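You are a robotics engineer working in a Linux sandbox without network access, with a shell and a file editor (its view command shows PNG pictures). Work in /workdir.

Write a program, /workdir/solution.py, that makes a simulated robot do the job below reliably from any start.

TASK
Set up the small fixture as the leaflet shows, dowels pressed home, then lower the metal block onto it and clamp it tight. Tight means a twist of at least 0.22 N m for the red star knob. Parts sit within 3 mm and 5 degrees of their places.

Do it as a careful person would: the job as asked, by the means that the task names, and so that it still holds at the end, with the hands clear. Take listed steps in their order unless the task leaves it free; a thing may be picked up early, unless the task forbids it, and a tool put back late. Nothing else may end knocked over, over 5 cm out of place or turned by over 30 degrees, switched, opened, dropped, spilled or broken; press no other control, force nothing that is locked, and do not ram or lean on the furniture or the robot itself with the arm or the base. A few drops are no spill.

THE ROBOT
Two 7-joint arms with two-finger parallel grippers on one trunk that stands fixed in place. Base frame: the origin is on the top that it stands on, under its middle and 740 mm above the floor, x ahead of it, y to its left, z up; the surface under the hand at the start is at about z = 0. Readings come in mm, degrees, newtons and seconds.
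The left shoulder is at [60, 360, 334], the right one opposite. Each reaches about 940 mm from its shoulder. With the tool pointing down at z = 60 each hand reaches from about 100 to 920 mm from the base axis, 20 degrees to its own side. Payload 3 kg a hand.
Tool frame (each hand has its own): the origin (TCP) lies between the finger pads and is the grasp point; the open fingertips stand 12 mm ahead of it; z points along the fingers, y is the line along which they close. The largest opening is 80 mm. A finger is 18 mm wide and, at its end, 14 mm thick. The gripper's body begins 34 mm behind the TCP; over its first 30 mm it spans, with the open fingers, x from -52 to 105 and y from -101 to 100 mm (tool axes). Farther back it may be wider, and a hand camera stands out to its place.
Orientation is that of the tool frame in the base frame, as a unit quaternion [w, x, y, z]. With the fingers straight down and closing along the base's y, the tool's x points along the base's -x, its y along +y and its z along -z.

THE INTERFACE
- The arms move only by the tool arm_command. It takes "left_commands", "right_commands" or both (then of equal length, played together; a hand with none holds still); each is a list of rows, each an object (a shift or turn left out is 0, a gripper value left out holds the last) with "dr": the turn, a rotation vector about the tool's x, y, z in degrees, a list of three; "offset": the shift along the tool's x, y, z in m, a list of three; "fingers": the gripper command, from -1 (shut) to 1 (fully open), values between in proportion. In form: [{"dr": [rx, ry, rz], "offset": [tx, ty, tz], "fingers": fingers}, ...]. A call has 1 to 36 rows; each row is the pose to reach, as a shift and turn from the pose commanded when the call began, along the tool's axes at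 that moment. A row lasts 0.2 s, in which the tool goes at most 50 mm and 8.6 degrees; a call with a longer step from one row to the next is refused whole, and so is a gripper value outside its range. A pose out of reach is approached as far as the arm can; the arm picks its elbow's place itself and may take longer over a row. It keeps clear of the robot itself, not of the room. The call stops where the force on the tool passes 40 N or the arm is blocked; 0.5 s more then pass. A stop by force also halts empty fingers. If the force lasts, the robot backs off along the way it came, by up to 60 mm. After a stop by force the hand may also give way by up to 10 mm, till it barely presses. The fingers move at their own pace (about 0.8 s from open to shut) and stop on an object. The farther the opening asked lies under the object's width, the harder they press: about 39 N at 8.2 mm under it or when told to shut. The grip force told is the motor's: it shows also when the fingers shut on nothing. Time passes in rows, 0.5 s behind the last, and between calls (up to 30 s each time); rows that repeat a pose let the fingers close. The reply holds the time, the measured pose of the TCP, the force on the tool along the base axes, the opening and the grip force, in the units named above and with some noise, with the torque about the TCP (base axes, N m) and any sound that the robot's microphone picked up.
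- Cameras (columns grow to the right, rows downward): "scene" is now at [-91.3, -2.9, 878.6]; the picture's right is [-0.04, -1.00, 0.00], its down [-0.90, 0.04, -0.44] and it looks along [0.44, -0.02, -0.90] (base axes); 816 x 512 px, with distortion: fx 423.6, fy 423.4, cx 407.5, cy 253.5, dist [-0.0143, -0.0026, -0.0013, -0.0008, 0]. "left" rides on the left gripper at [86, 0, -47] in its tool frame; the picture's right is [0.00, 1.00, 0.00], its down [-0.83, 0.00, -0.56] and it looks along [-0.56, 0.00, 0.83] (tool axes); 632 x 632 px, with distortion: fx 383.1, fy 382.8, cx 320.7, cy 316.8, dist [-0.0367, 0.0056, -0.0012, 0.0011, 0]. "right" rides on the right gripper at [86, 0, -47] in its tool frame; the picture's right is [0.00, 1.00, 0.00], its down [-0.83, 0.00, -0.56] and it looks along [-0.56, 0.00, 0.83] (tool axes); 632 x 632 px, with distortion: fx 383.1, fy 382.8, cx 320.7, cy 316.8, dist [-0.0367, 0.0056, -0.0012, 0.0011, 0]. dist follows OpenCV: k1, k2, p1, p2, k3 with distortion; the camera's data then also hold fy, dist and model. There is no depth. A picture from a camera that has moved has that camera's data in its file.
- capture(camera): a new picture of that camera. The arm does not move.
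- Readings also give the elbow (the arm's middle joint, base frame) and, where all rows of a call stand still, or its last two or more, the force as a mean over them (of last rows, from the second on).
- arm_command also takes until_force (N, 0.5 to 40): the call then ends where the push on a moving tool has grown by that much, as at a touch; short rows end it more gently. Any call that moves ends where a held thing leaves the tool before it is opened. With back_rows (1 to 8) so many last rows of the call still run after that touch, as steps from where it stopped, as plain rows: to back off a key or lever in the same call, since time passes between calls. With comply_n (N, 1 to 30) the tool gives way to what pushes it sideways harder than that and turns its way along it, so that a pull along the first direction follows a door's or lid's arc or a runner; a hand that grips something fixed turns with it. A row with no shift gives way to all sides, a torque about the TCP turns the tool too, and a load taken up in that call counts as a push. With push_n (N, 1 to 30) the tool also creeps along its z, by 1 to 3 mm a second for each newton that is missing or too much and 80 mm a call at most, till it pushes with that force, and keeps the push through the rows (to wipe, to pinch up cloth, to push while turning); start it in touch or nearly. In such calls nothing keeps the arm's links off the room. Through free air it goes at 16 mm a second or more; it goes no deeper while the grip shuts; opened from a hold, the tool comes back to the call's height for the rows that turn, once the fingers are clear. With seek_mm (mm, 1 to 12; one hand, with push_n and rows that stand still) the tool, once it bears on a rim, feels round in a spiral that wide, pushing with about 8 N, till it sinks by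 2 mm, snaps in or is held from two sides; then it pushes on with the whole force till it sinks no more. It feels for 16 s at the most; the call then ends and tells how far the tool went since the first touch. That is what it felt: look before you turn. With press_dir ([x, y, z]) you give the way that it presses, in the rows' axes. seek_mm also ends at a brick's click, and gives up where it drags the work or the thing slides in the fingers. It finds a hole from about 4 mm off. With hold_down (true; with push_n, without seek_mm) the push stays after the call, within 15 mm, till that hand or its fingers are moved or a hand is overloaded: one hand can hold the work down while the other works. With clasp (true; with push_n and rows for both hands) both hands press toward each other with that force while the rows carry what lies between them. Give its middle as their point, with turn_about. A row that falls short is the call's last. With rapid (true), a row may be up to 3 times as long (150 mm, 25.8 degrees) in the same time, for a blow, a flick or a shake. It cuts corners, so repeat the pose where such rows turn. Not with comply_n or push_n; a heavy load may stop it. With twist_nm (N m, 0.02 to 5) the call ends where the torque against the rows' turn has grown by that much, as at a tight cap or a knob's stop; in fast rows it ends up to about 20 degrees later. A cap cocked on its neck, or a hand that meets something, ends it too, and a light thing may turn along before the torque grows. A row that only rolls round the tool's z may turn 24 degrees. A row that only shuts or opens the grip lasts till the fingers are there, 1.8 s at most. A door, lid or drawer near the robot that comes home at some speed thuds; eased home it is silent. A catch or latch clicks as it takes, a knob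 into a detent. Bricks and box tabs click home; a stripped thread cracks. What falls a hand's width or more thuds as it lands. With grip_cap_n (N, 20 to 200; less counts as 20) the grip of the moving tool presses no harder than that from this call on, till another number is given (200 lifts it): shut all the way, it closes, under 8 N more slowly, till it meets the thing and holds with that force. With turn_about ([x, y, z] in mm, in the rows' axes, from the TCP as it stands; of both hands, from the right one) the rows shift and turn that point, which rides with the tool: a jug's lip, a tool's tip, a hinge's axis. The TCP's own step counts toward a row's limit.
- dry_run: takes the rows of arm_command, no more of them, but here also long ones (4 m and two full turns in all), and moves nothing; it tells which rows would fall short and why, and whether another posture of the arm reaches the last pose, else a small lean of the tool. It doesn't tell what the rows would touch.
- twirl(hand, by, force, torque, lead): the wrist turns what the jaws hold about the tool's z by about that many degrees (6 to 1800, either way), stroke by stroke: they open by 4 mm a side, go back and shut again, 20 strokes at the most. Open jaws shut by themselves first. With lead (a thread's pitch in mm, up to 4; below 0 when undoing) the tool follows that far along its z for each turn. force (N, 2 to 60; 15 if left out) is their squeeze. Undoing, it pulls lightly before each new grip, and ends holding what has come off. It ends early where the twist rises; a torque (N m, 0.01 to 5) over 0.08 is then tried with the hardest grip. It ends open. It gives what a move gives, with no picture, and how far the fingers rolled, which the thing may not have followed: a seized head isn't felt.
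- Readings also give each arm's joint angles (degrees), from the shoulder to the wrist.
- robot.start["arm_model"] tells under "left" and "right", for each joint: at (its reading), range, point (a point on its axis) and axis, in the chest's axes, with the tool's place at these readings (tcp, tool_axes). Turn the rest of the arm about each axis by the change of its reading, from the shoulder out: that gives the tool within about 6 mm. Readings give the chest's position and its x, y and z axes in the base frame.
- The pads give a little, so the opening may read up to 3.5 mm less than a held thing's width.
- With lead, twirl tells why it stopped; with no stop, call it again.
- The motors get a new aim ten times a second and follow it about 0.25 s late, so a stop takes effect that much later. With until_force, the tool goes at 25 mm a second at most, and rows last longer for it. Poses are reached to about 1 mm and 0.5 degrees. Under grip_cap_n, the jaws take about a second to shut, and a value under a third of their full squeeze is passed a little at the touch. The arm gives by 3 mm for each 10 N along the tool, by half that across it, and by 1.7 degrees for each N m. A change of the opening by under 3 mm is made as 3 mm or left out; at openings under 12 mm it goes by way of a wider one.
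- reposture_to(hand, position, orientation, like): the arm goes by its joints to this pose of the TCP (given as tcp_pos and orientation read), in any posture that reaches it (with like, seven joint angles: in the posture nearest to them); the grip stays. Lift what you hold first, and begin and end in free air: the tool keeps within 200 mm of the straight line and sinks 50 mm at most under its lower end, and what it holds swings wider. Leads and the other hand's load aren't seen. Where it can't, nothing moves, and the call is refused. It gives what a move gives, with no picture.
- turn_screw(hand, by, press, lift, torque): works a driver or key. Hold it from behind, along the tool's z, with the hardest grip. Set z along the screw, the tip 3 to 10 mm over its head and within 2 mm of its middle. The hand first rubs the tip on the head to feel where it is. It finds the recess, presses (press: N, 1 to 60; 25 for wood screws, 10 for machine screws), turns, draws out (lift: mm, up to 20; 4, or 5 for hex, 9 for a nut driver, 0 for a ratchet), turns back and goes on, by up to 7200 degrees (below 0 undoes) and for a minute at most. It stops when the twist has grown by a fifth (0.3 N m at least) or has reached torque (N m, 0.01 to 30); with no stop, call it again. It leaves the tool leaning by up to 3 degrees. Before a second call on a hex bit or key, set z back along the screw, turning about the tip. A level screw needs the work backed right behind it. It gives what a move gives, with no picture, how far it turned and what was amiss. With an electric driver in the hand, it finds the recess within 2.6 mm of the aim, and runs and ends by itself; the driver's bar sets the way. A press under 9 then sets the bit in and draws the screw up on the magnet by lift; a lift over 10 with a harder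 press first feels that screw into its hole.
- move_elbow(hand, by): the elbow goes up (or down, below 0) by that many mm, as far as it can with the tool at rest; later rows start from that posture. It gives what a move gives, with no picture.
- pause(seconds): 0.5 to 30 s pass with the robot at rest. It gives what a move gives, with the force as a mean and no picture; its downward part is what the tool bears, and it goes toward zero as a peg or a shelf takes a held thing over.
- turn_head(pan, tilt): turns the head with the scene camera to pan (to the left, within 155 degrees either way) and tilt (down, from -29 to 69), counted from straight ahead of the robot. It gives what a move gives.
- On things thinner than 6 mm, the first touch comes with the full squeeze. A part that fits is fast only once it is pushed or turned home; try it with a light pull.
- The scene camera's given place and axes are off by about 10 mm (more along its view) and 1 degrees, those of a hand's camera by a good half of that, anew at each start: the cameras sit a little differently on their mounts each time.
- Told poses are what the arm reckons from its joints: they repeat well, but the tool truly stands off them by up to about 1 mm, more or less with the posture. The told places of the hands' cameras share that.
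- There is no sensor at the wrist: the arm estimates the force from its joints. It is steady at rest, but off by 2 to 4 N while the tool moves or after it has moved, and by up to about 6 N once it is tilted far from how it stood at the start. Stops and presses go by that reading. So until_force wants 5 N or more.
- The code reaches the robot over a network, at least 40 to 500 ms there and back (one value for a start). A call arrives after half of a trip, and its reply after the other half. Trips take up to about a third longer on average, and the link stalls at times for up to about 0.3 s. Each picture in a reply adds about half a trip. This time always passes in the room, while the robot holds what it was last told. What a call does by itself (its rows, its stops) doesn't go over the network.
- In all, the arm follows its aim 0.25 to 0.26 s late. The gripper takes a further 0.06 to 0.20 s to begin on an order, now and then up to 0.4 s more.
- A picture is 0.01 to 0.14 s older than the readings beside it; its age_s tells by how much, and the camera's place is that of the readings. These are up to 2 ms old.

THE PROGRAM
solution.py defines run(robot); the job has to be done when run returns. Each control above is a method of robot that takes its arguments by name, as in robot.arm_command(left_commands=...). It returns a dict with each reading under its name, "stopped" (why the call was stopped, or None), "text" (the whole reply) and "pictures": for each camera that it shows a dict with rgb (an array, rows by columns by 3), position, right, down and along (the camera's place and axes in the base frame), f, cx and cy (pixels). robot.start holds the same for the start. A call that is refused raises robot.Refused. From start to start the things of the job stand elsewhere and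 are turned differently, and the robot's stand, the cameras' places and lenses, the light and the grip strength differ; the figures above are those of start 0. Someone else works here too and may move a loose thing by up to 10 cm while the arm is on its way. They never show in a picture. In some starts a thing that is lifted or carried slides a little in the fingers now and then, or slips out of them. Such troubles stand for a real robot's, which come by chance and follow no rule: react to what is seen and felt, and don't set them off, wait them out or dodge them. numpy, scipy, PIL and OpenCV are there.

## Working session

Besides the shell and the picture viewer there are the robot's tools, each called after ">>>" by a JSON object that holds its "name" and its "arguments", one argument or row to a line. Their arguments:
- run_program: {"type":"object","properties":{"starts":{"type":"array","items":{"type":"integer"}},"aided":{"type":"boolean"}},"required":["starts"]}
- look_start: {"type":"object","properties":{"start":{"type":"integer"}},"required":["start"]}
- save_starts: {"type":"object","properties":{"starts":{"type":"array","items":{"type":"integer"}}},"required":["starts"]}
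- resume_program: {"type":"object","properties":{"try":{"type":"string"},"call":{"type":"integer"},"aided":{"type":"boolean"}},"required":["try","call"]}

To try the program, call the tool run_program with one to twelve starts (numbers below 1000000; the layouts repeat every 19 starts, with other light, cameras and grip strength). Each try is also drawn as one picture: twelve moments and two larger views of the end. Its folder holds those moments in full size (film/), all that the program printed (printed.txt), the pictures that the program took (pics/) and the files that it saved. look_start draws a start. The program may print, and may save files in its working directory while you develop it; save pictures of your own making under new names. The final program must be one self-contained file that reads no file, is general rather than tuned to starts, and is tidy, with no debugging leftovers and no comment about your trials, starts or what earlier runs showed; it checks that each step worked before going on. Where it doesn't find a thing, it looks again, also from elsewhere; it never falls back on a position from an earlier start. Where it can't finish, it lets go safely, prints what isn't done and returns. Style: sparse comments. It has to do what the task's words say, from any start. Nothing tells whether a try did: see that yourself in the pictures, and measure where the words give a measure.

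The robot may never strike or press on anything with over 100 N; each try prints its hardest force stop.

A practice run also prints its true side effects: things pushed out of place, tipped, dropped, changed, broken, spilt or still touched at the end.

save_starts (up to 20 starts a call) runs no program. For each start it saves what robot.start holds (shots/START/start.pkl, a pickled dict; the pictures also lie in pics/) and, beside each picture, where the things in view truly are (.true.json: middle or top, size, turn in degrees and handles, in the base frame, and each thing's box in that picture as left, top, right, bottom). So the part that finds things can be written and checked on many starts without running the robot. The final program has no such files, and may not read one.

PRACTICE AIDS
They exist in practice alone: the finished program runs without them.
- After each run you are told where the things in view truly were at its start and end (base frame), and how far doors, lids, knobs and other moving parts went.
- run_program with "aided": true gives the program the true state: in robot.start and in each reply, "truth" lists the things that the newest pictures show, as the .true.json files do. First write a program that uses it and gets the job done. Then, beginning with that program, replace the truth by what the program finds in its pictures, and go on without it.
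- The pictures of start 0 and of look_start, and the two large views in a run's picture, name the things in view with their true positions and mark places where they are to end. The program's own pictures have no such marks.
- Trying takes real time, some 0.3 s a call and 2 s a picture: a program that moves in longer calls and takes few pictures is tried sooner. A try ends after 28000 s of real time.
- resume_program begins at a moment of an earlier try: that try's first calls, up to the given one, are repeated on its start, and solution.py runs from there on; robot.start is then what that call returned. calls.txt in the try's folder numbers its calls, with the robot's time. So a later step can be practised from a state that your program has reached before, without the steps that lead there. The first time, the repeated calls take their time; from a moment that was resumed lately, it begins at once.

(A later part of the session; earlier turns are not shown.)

View /workdir/dev/m0.png

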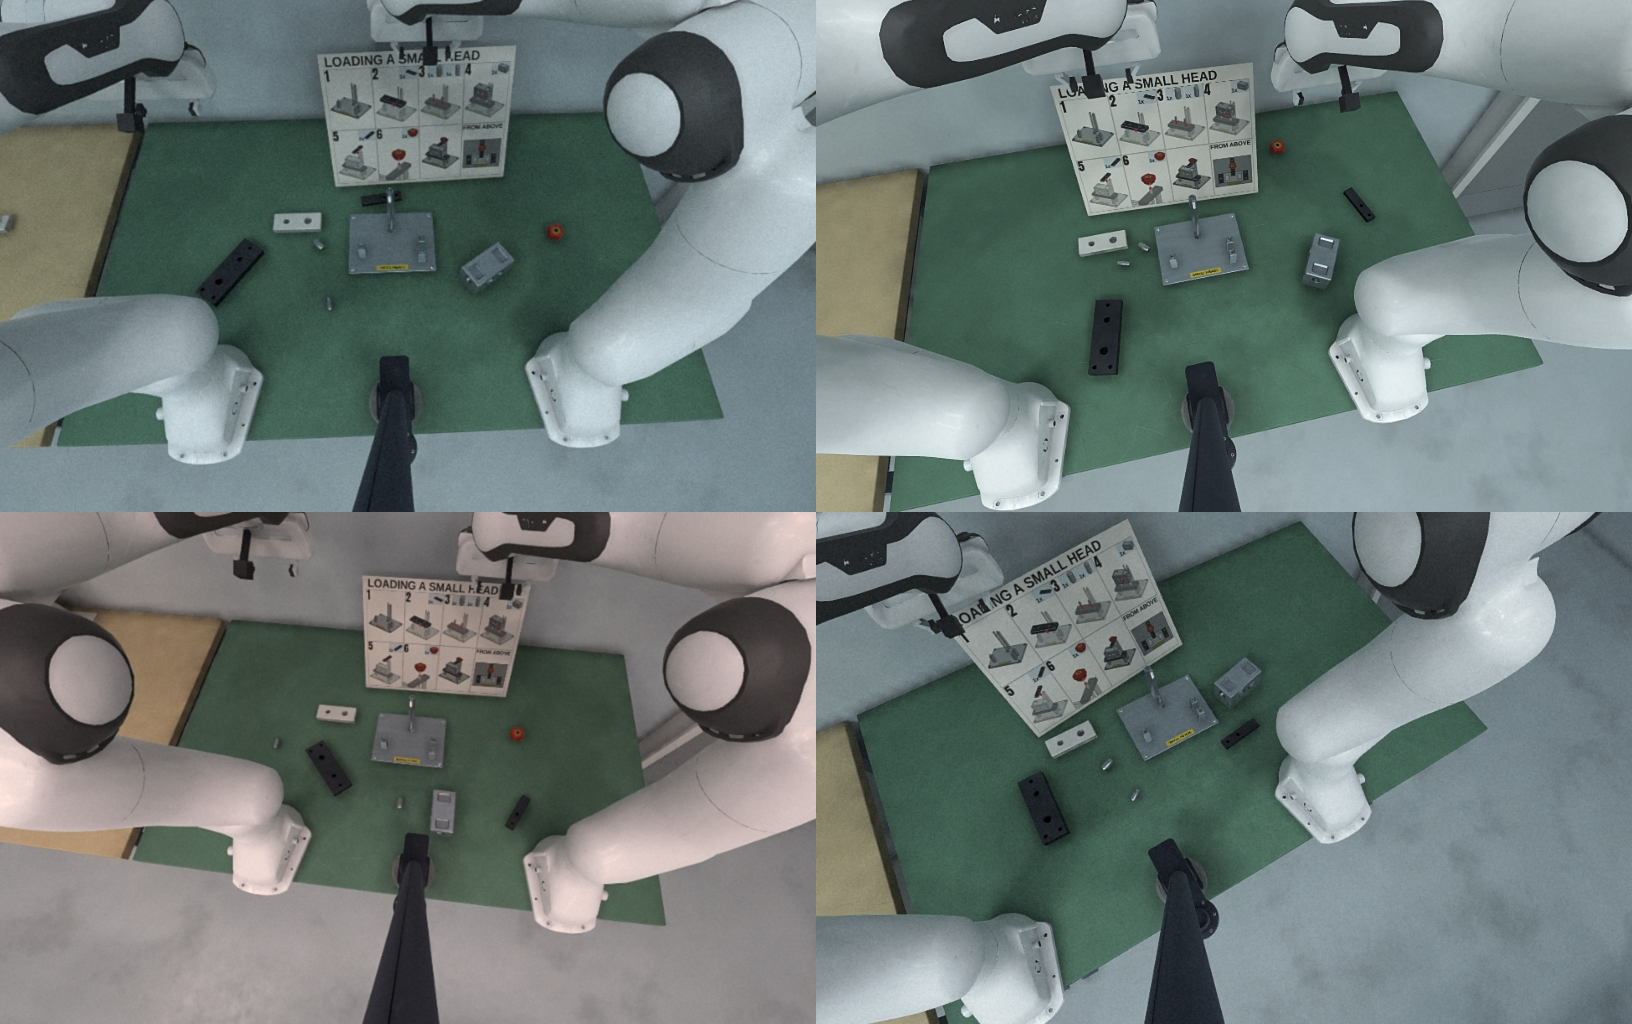

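View /workdir/dev/m4.png

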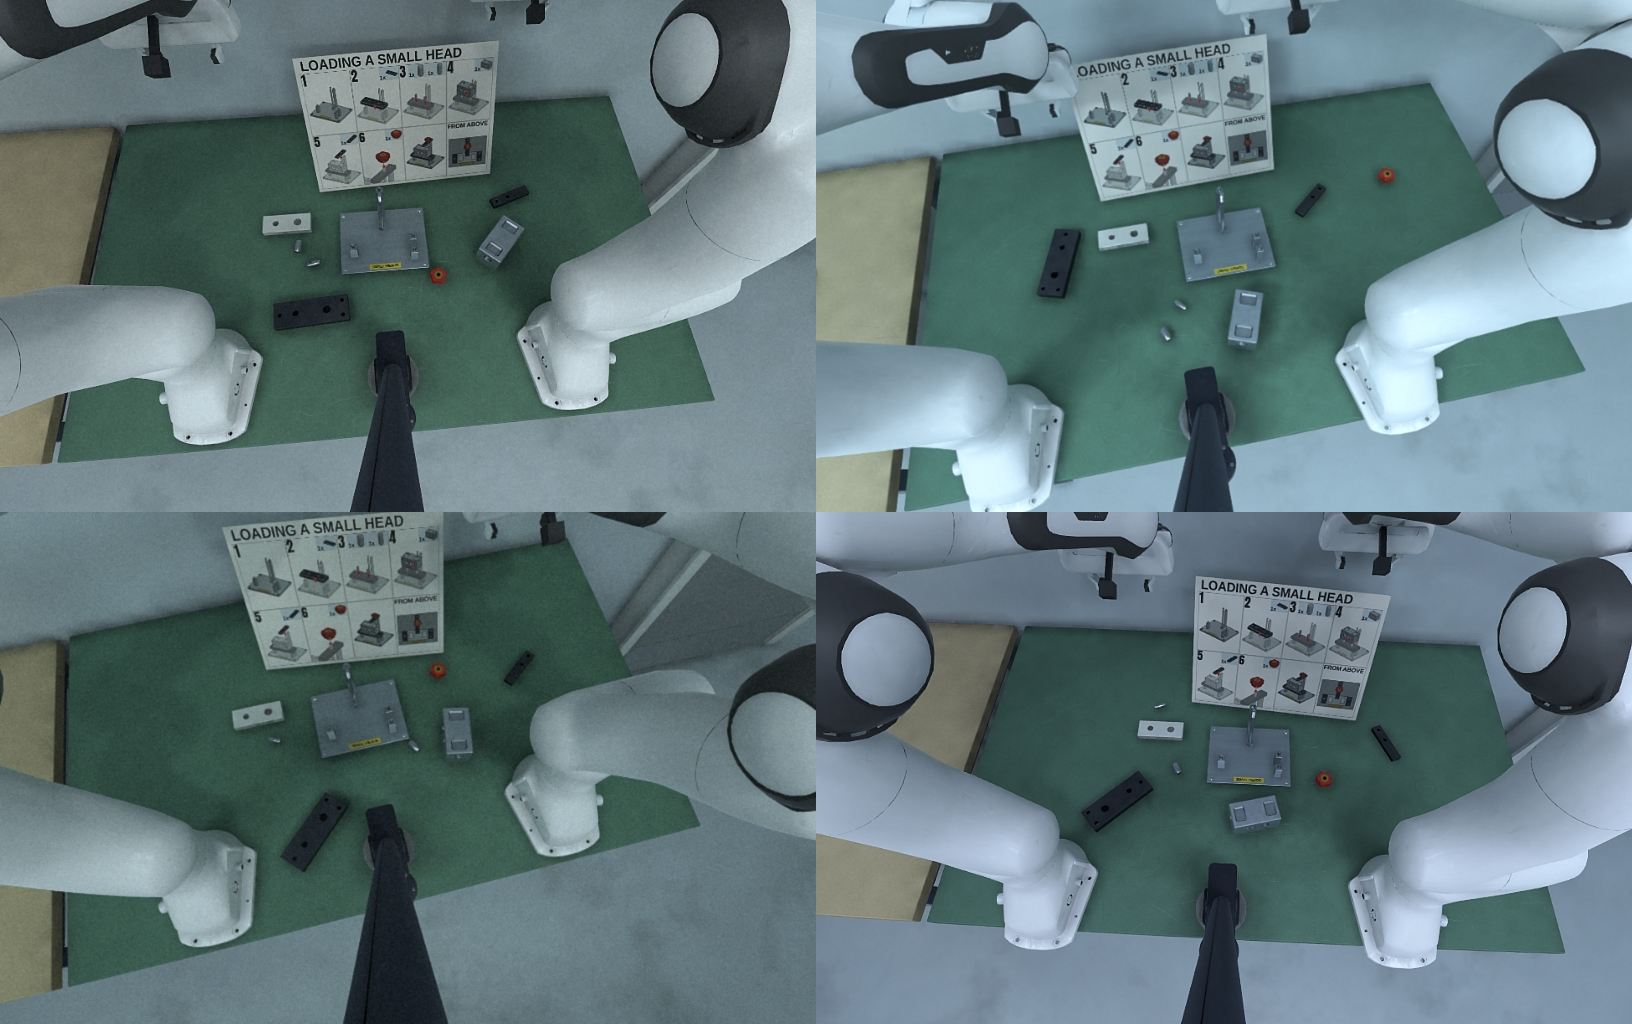

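View /workdir/dev/m8.png

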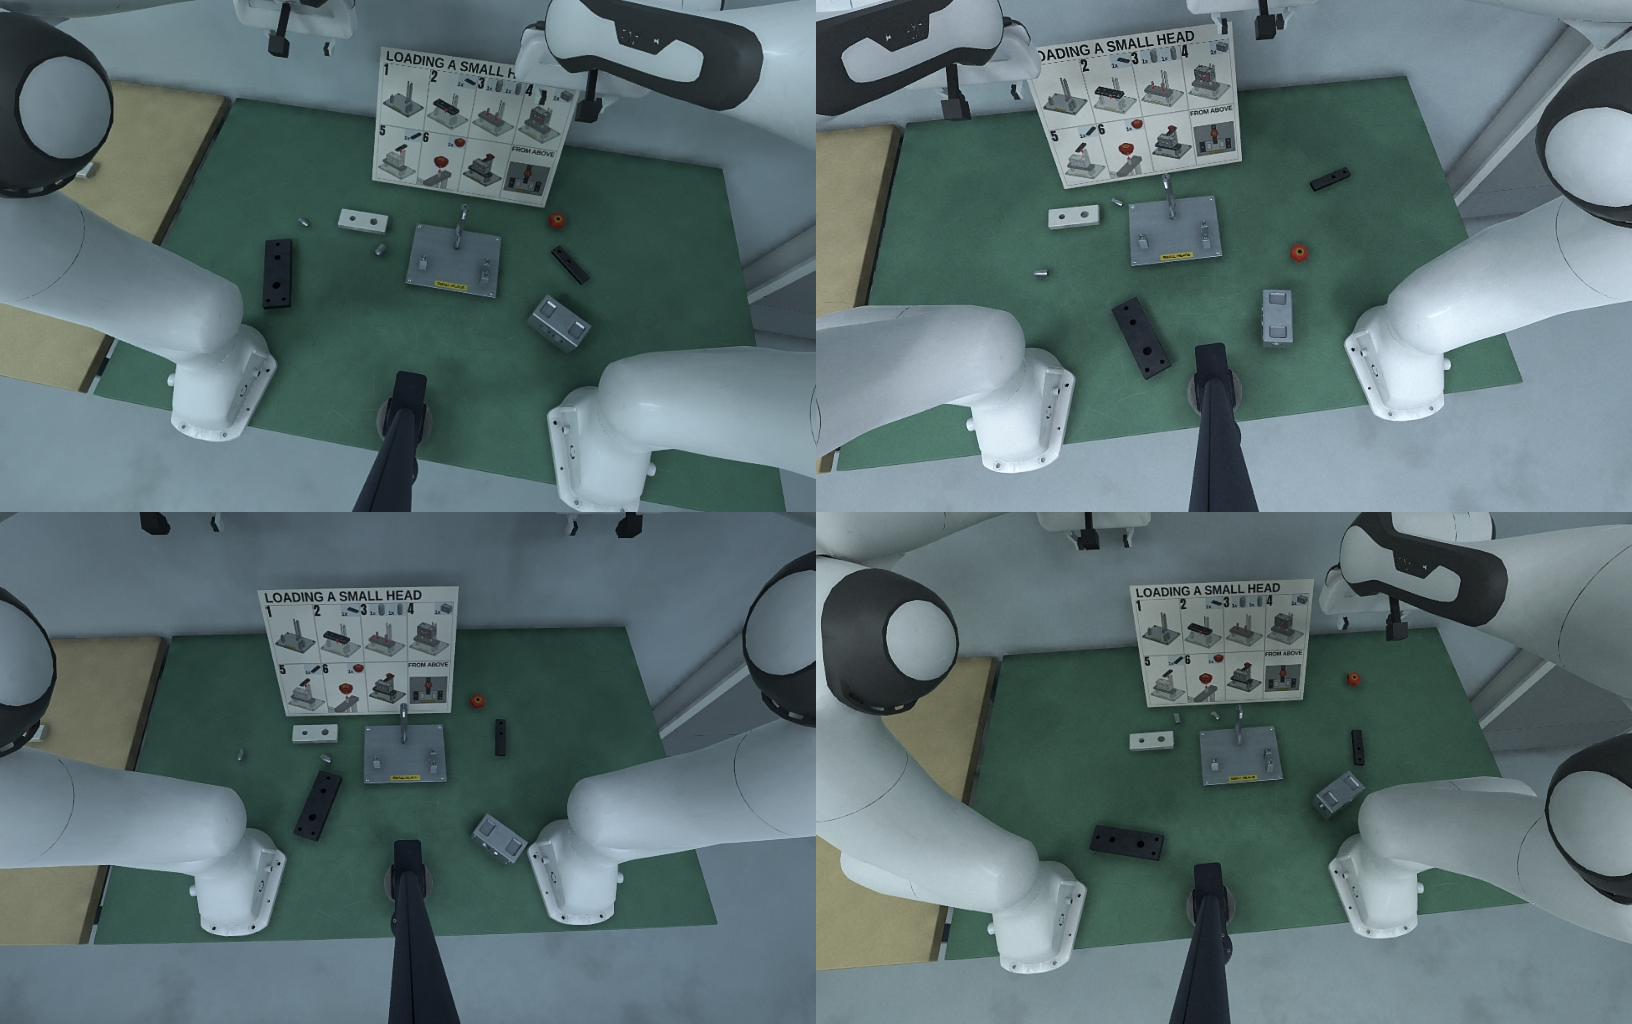

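```bash
cd /workdir; cat > dev/base0.py <<'E'
import numpy as np, cv2, pickle
from scipy.spatial.transform import Rotation as Rot

def qmat(q): return Rot.from_quat([q[1],q[2],q[3],q[0]]).as_matrix()
def mquat(R):
    q=Rot.from_matrix(R).as_quat(); return [float(q[3]),float(q[0]),float(q[1]),float(q[2])]
def Rz(a): return Rot.from_euler('z',a,degrees=True).as_matrix()
def Ry(a): return Rot.from_euler('y',a,degrees=True).as_matrix()
def Rx(a): return Rot.from_euler('x',a,degrees=True).as_matrix()
DOWN=np.diag([-1.,1,-1])
def tool(yaw=0,pitch=0): return Rz(yaw)@DOWN@Ry(pitch)
CAM=np.array([86,0,-47.])
class Bot:
    def __init__(s,robot):
        s.r=robot; s.last=robot.start; s.n=0
    def pose(s,h): return np.array(s.last[h+'_tcp_pos'],float),qmat(s.last[h+'_orientation'])
    def move(s,h,p,R=None,fingers=None,step=40,hold=1,**kw):
        p0,R0=s.pose(h)
        if R is None: R=R0
        for _ in range(5):
            p0,R0=s.pose(h)
            d=R0.T@(np.array(p,float)-p0); rv=Rot.from_matrix(R0.T@R).as_rotvec(degrees=True)
            n=max(1,int(np.ceil(np.linalg.norm(d)/step)),int(np.ceil(np.linalg.norm(rv)/8)))
            m=min(n,36-hold)
            rows=[{'dr':list(map(float,rv*k/n)),'offset':list(map(float,d*k/n/1000))} for k in range(1,m+1)]
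            if fingers is not None:
                for r in rows: r['fingers']=fingers
            rows+= [dict(rows[-1]) for _ in range(hold)]
            s.last=s.r.arm_command(**{h+'_commands':rows},**kw)
            if m==n or s.last['stopped']: break
        return s.last
    def snap(s,cam,name):
        r=s.r.capture(camera=cam); s.last={**s.last,**r}
        pic=r['pictures'][cam]
        pickle.dump({'pic':pic,'truth':r.get('truth'),'reply':{k:v for k,v in r.items() if k!='pictures'}},open(name+'.pkl','wb'))
        return pic
    def look(s,h,target,dist,yaw,pitch,name):
        R=tool(yaw,pitch); along=R@np.array([-0.5623,0,0.8269])
        p=np.array(target,float)-along*dist-R@CAM
        r=s.move(h,p,R)
        print(name,'asked',p.round(1),'got',r[h+'_tcp_pos'],r['stopped'],r[h+'_joint angles'])
        return s.snap(h,name)
E
cat dev/base0.py > solution.py; cat >> solution.py <<'E'
def run(robot):
    b=Bot(robot)
    r=b.move('right',[450,-250,350],tool(0))
    print(r['text']); print(r.keys())
    r=b.look('right',[575,-170,190],200,0,-30,'leaf_tr'); 
    print(b.last['text'])
    b.look('right',[575,30,190],200,0,-30,'leaf_tl')
    b.look('right',[545,30,70],200,0,-5,'leaf_bl')
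    b.look('right',[545,-170,70],200,0,-5,'leaf_br')
    b.move('right',[380,-100,330],tool(0))
    b.look('right',[350,0,30],300,0,20,'base_a')
    b.look('right',[350,0,50],240,90,0,'base_b')
    b.look('right',[350,0,50],300,0,-10,'base_c')
    b.move('right',[380,-200,300],tool(0))
    b.look('right',[273,-206,30],200,34,0,'block_a')
    b.look('right',[273,-206,30],200,-56,0,'block_b')
    b.look('right',[273,-206,30],200,124,0,'block_c')
    b.look('right',[366,-382,12],160,60,20,'knob_a')
    b.look('right',[366,-382,12],160,0,0,'knob_b')
    b.move('right',[400,-350,300],tool(0))
    b.look('left',[294,360,9],200,0,20,'plate_a')
    b.look('left',[400,200,9],170,0,10,'holder_a')
    b.look('left',[211,139,6],140,0,10,'thin_a')
    b.move('left',[380,200,300],tool(-90))
    b.look('left',[350,0,50],240,-90,0,'base_d')
E
```

```text
(no output)
```

>>> {"name": "run_program", "arguments": {
  "starts": [0],
  "aided": true
}}

```text
start 0: the program ran to its end; ended at 49 s after 37 calls; force stops 0; side effects: none; picture: runs/003_start0/film.png
truly, at the start (base frame, mm): pallet plate middle [294.0, 360.0, 9.0], turned 144.0 degrees; metal block middle [273.0, -206.0, 29.0], turned -56.0 degrees; clamp strap middle [477.0, 22.0, 6.0], turned -171.0 degrees; thin dowel middle [211.0, 139.0, 6.0], turned 12.0 degrees; thick dowel middle [354.0, 168.0, 8.0], turned -37.0 degrees; red star knob middle [366.0, -382.0, 12.0], turned 69.0 degrees; leaflet middle [621.0, -71.0, 133.0], turned -88.0 degrees; dowel holder middle [415.0, 220.0, 8.0], turned -90.0 degrees
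truly, at the end (base frame, mm): pallet plate middle [294.0, 360.0, 9.0], turned 144.0 degrees; metal block middle [238.0, -290.0, 29.0], turned -58.0 degrees; clamp strap middle [477.0, 22.0, 6.0], turned -171.0 degrees; thin dowel middle [211.0, 139.0, 6.0], turned 12.0 degrees; thick dowel middle [354.0, 168.0, 8.0], turned -37.0 degrees; red star knob middle [366.0, -382.0, 12.0], turned 69.0 degrees; dowel holder middle [415.0, 220.0, 8.0], turned -90.0 degrees; leaflet middle [621.0, -71.0, 133.0], turned -88.0 degrees
.5, 63.4, 16.2]
right_elbow: [-1.0, -380.1, 654.1]
right joints allow a turn about the tool's z of: [110.0, -280.0]
chest position: [0.1, 0.3, 334.1]
chest axes: [[1.0, -0.0001, 0.0], [0.0001, 1.0, 0.0], [0.0, 0.0, 1.0]]
head pan, tilt: [-2.4, 63.9]
dict_keys(['stopped', 'text', 'clock', 'left_tcp_pos', 'left_orientation', 'left_contact_force', 'left_moment', 'left_gripper_width', 'left_gripper_force', 'left_joint angles', 'left_elbow', 'right_tcp_pos', 'right_orientation', 'right_contact_force', 'right_moment', 'right_gripper_width', 'right_gripper_force', 'right_joint angles', 'right_elbow', "right joints allow a turn about the tool's z of", 'chest position', 'chest axes', 'head pan, tilt', 'truth', 'pictures'])
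leaf_tr asked [ 492.9 -170.   279.3] got [493.4, -169.6, 279.7] None [4.8, -17.8, 19.1, 155.1, -23.7, 15.6, 45.8]
taken
leaf_tl asked [492.9  30.  279.3] got [493.0, 30.0, 279.7] None [4.0, 3.4, 40.6, 129.4, -44.1, 33.6, 78.6]
leaf_bl asked [508.3  30.  185.6] got [508.6, 29.8, 185.1] None [1.5, 22.6, 41.4, 119.1, -26.8, 42.7, 59.9]
leaf_br asked [ 508.3 -170.   185.6] got [508.8, -170.0, 186.3] None [-18.6, 1.9, 41.6, 142.6, -6.5, 31.4, 28.2]
base_a asked [341.1   0.  247.2] got [341.2, -0.2, 247.0] None [-4.9, -2.4, 51.5, 131.9, 17.8, 64.9, 36.7]
base_b asked [350.  -49.  201.5] got [350.7, -49.5, 201.4] None [5.0, -11.5, 43.2, 150.0, 12.5, 39.0, -52.0]
base_c asked [233.7   0.  233.7] got [233.4, 0.5, 233.4] None [5.0, -40.1, 65.9, 153.8, 38.1, 47.2, 39.3]
block_a asked [ 251.1 -220.8  148.4] got [270.4, -217.3, 169.6] None [-22.9, -98.4, 80.3, 173.7, 81.3, 99.5, -46.1]
block_b asked [ 258.2 -184.1  148.4] got [257.8, -184.5, 147.9] None [-15.3, -83.9, 82.7, 172.8, 82.0, 84.8, 48.0]
block_c asked [ 287.8 -227.9  148.4] got [271.9, -203.2, 148.0] None [-21.7, -98.7, 86.5, 172.7, 87.6, 99.1, 118.6]
knob_a asked [ 378.7 -360.    93.5] got [272.9, -204.3, 147.9] None [-22.1, -98.6, 86.5, 172.6, 87.6, 99.1, 118.7]
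knob_b asked [ 362.  -382.    97.3] got [319.6, -298.5, 121.4] None [-44.8, -72.6, 87.0, 172.4, 84.6, 73.3, 25.2]
plate_a asked [309.6 360.  129.3] got [309.7, 359.8, 129.2] None [-0.9, -16.0, 1.0, 169.4, 0.4, 46.6, -0.3]
holder_a asked [406.8 200.  102.8] got [406.9, 200.0, 102.2] None [11.4, 4.1, 12.4, 153.4, 6.0, 31.9, 18.5]
thin_a asked [230.1 139.   72.5] got [229.9, 140.1, 72.5] None [27.7, -2.3, 27.5, 171.6, 30.3, 18.5, 25.8]
base_d asked [350.   49.  201.5] got [349.7, 48.5, 200.3] None [34.2, -8.7, 13.2, 150.4, 3.0, 38.0, -45.2]
```

```bash
cd /workdir; ls runs/003_start0 runs/003_start0/pics; head -30 runs/003_start0/printed.txt; cat runs/003_start0/calls.txt | cut -c1-200 | head -50
```

```text
runs/003_start0:
base_a.pkl
base_b.pkl
base_c.pkl
base_d.pkl
block_a.pkl
block_b.pkl
block_c.pkl
calls.txt
film
film.png
holder_a.pkl
knob_a.pkl
knob_b.pkl
leaf_bl.pkl
leaf_br.pkl
leaf_tl.pkl
leaf_tr.pkl
pics
plate_a.pkl
printed.txt
solution.py
thin_a.pkl

runs/003_start0/pics:
000_left.json
000_left.png
000_right.json
000_right.png
000_scene.json
000_scene.png
003_right.json
003_right.png
006_right.json
006_right.png
008_right.json
008_right.png
010_right.json
010_right.png
014_right.json
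014_right.png
016_right.json
016_right.png
019_right.json
019_right.png
022_right.json
022_right.png
025_right.json
025_right.png
027_right.json
027_right.png
029_right.json
029_right.png
032_right.json
032_right.png
036_left.json
036_left.png
038_left.json
038_left.png
040_left.json
040_left.png
044_left.json
044_left.png
clock: 2.1
left_tcp_pos: [448.8, 367.4, 343.7]
left_orientation: [0.0, 0.001, 1.0, 0.0]
left_contact_force: [-0.9, 0.1, -0.4]
left_moment: [0.04, -0.08, -0.01]
left_gripper_width: 79.9
left_gripper_force: 0.0
left_joint angles: [-1.4, -28.6, 0.3, 145.6, 0.1, 63.0, -1.3]
left_elbow: [-18.9, 358.1, 651.0]
right_tcp_pos: [449.5, -250.1, 349.4]
right_orientation: [0.0, 0.0, 1.0, 0.0]
right_contact_force: [0.5, -0.4, -1.3]
right_moment: [0.04, 0.19, 0.04]
right_gripper_width: 79.9
right_gripper_force: 0.0
right_joint angles: [16.9, -25.9, -1.0, 142.4, -0.5, 63.4, 16.2]
right_elbow: [-1.0, -380.1, 654.1]
right joints allow a turn about the tool's z of: [110.0, -280.0]
chest position: [0.1, 0.3, 334.1]
chest axes: [[1.0, -0.0001, 0.0], [0.0001, 1.0, 0.0], [0.0, 0.0, 1.0]]
head pan, tilt: [-2.4, 63.9]
dict_keys(['stopped', 'text', 'clock', 'left_tcp_pos', 'left_orientation', 'left_contact_force', 'left_moment', 'left_gripper_width', 'left_gripper_force', 'left_joint angles', 'left_elbow', 'right_tcp_pos', 'right_orientation', 'right_contact_force', 'right_moment', 'right_gripper_width', 'right_gripper_force', 'right_joint angles', 'right_elbow', "right joints allow a turn about the tool's z of", 'chest position', 'chest axes', 'head pan, tilt', 'truth', 'pictures'])
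leaf_tr asked [ 492.9 -170.   279.3] got [493.4, -169.6, 279.7] None [4.8, -17.8, 19.1, 155.1, -23.7, 15.6, 45.8]
taken
leaf_tl asked [492.9  30.  279.3] got [493.0, 30.0, 279.7] None [4.0, 3.4, 40.6, 129.4, -44.1, 33.6, 78.6]
leaf_bl asked [508.3  30.  185.6] got [508.6, 29.8, 185.1] None [1.5, 22.6, 41.4, 119.1, -26.8, 42.7, 59.9]
leaf_br asked [ 508.3 -170.   185.6] got [508.8, -170.0, 186.3] None [-18.6, 1.9, 41.6, 142.6, -6.5, 31.4, 28.2]
base_a asked [341.1   0.  247.2] got [341.2, -0.2, 247.0] None [-4.9, -2.4, 51.5, 131.9, 17.8, 64.9, 36.7]
base_b asked [350.  -49.  201.5] got [350.7, -49.5, 201.4] None [5.0, -11.5, 43.2, 150.0, 12.5, 39.0, -52.0]
base_c asked [233.7   0.  233.7] got [233.4, 0.5, 233.4] None [5.0, -40.1, 65.9, 153.8, 38.1, 47.2, 39.3]
1 2.1 s arm_command
2 3.7 s arm_command
3 3.8 s capture
4 5.7 s arm_command
5 5.7 s capture
6 7.4 s arm_command
7 7.5 s capture
8 9.4 s arm_command
9 9.5 s capture
10 11.6 s arm_command
11 13.2 s arm_command
12 13.2 s capture
13 16.5 s arm_command
14 16.5 s capture
15 19.8 s arm_command
16 19.9 s capture
17 22.1 s arm_command
18 24.5 s arm_command
19 24.6 s capture
20 27.6 s arm_command
21 27.7 s capture
22 30.6 s arm_command
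23 30.7 s capture
24 31.5 s arm_command
25 31.6 s capture
26 34.3 s arm_command
27 34.3 s capture
28 37.1 s arm_command
29 39.3 s arm_command
30 39.4 s capture
31 41.4 s arm_command
32 41.5 s capture
33 43.3 s arm_command
34 43.4 s capture
35 46.6 s arm_command
36 48.4 s arm_command
37 48.5 s capture
```

View /workdir/runs/003_start0/film.png

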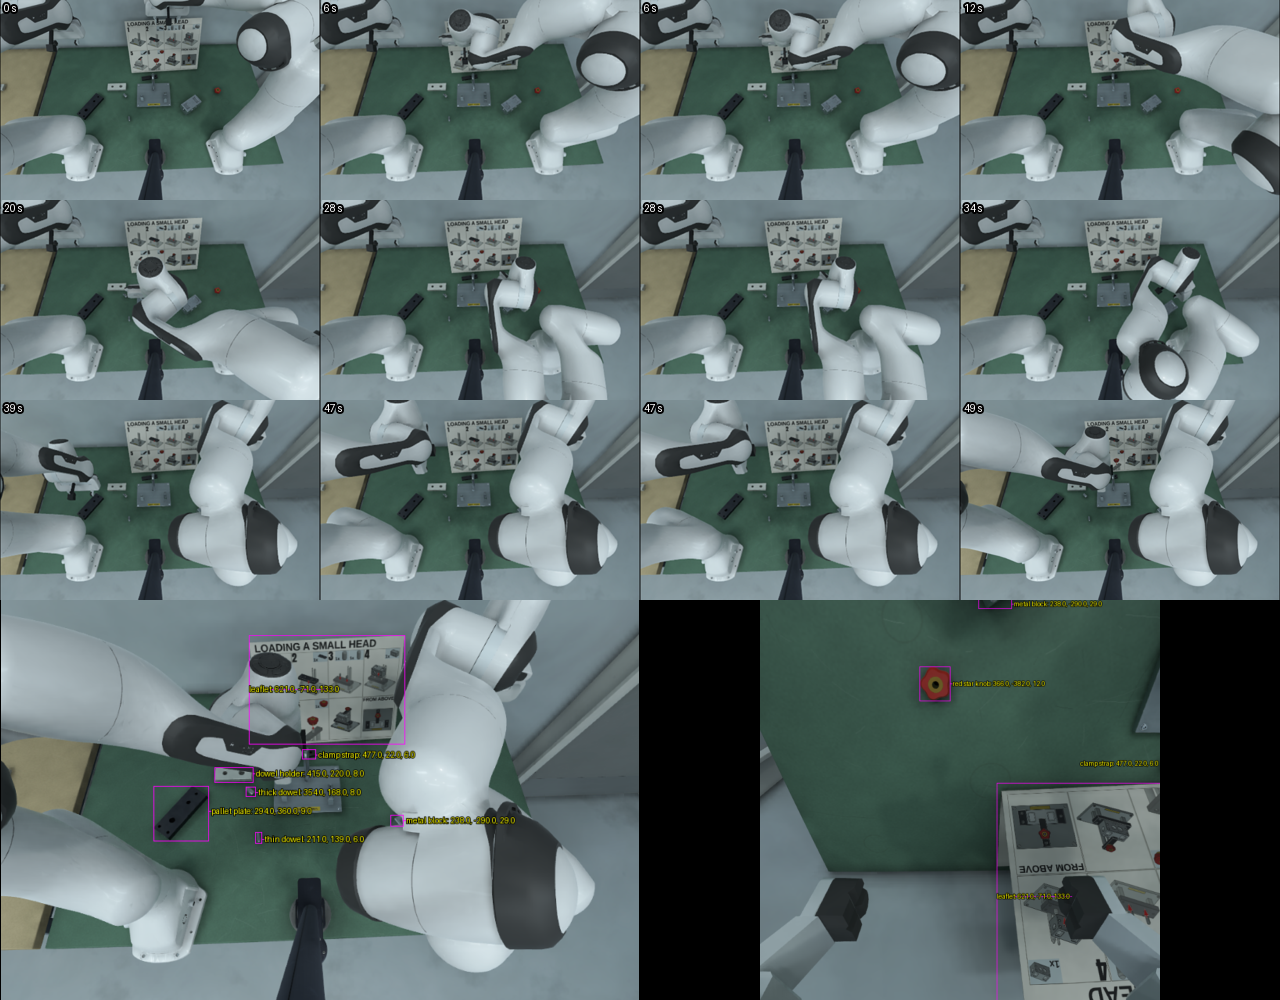

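```bash
cd /workdir; cat > dev/mont.py <<'E'
import sys,pickle,cv2,numpy as np
def load(f):
    if f.endswith('.pkl'):
        d=pickle.load(open(f,'rb')); return d['pic']['rgb'][:,:,::-1].copy()
    return cv2.imread(f)
if __name__=='__main__':
    out=sys.argv[1]; cols=int(sys.argv[2]); flags=sys.argv[3]; ims=[load(f) for f in sys.argv[4:]]
    if 'r' in flags: ims=[np.ascontiguousarray(i[::-1,::-1]) for i in ims]
    if 'b' in flags: ims=[np.clip(255*(i/255.)**0.7*1.15,0,255).astype(np.uint8) for i in ims]
    if '2' in flags: ims=[cv2.resize(i,None,fx=1.5,fy=1.5,interpolation=cv2.INTER_CUBIC) for i in ims]
    if 'h' in flags: ims=[cv2.resize(i,None,fx=.5,fy=.5,interpolation=cv2.INTER_AREA) for i in ims]
    H=max(i.shape[0] for i in ims); W=max(i.shape[1] for i in ims)
    rows=(len(ims)+cols-1)//cols
    M=np.zeros((rows*H,cols*W,3),np.uint8)
    for k,i in enumerate(ims): M[k//cols*H:k//cols*H+i.shape[0],k%cols*W:k%cols*W+i.shape[1]]=i
    cv2.imwrite(out,M)
E
R=runs/003_start0; python3 dev/mont.py dev/a.png 2 rb $R/leaf_tl.pkl $R/leaf_tr.pkl $R/leaf_bl.pkl $R/leaf_br.pkl;  python3 dev/mont.py dev/b.png 2 rb $R/base_a.pkl $R/base_b.pkl $R/base_c.pkl $R/base_d.pkl; python3 dev/mont.py dev/c.png 3 rb $R/block_b.pkl $R/block_c.pkl $R/knob_b.pkl $R/plate_a.pkl $R/holder_a.pkl $R/thin_a.pkl
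```

```text
(no output)
```

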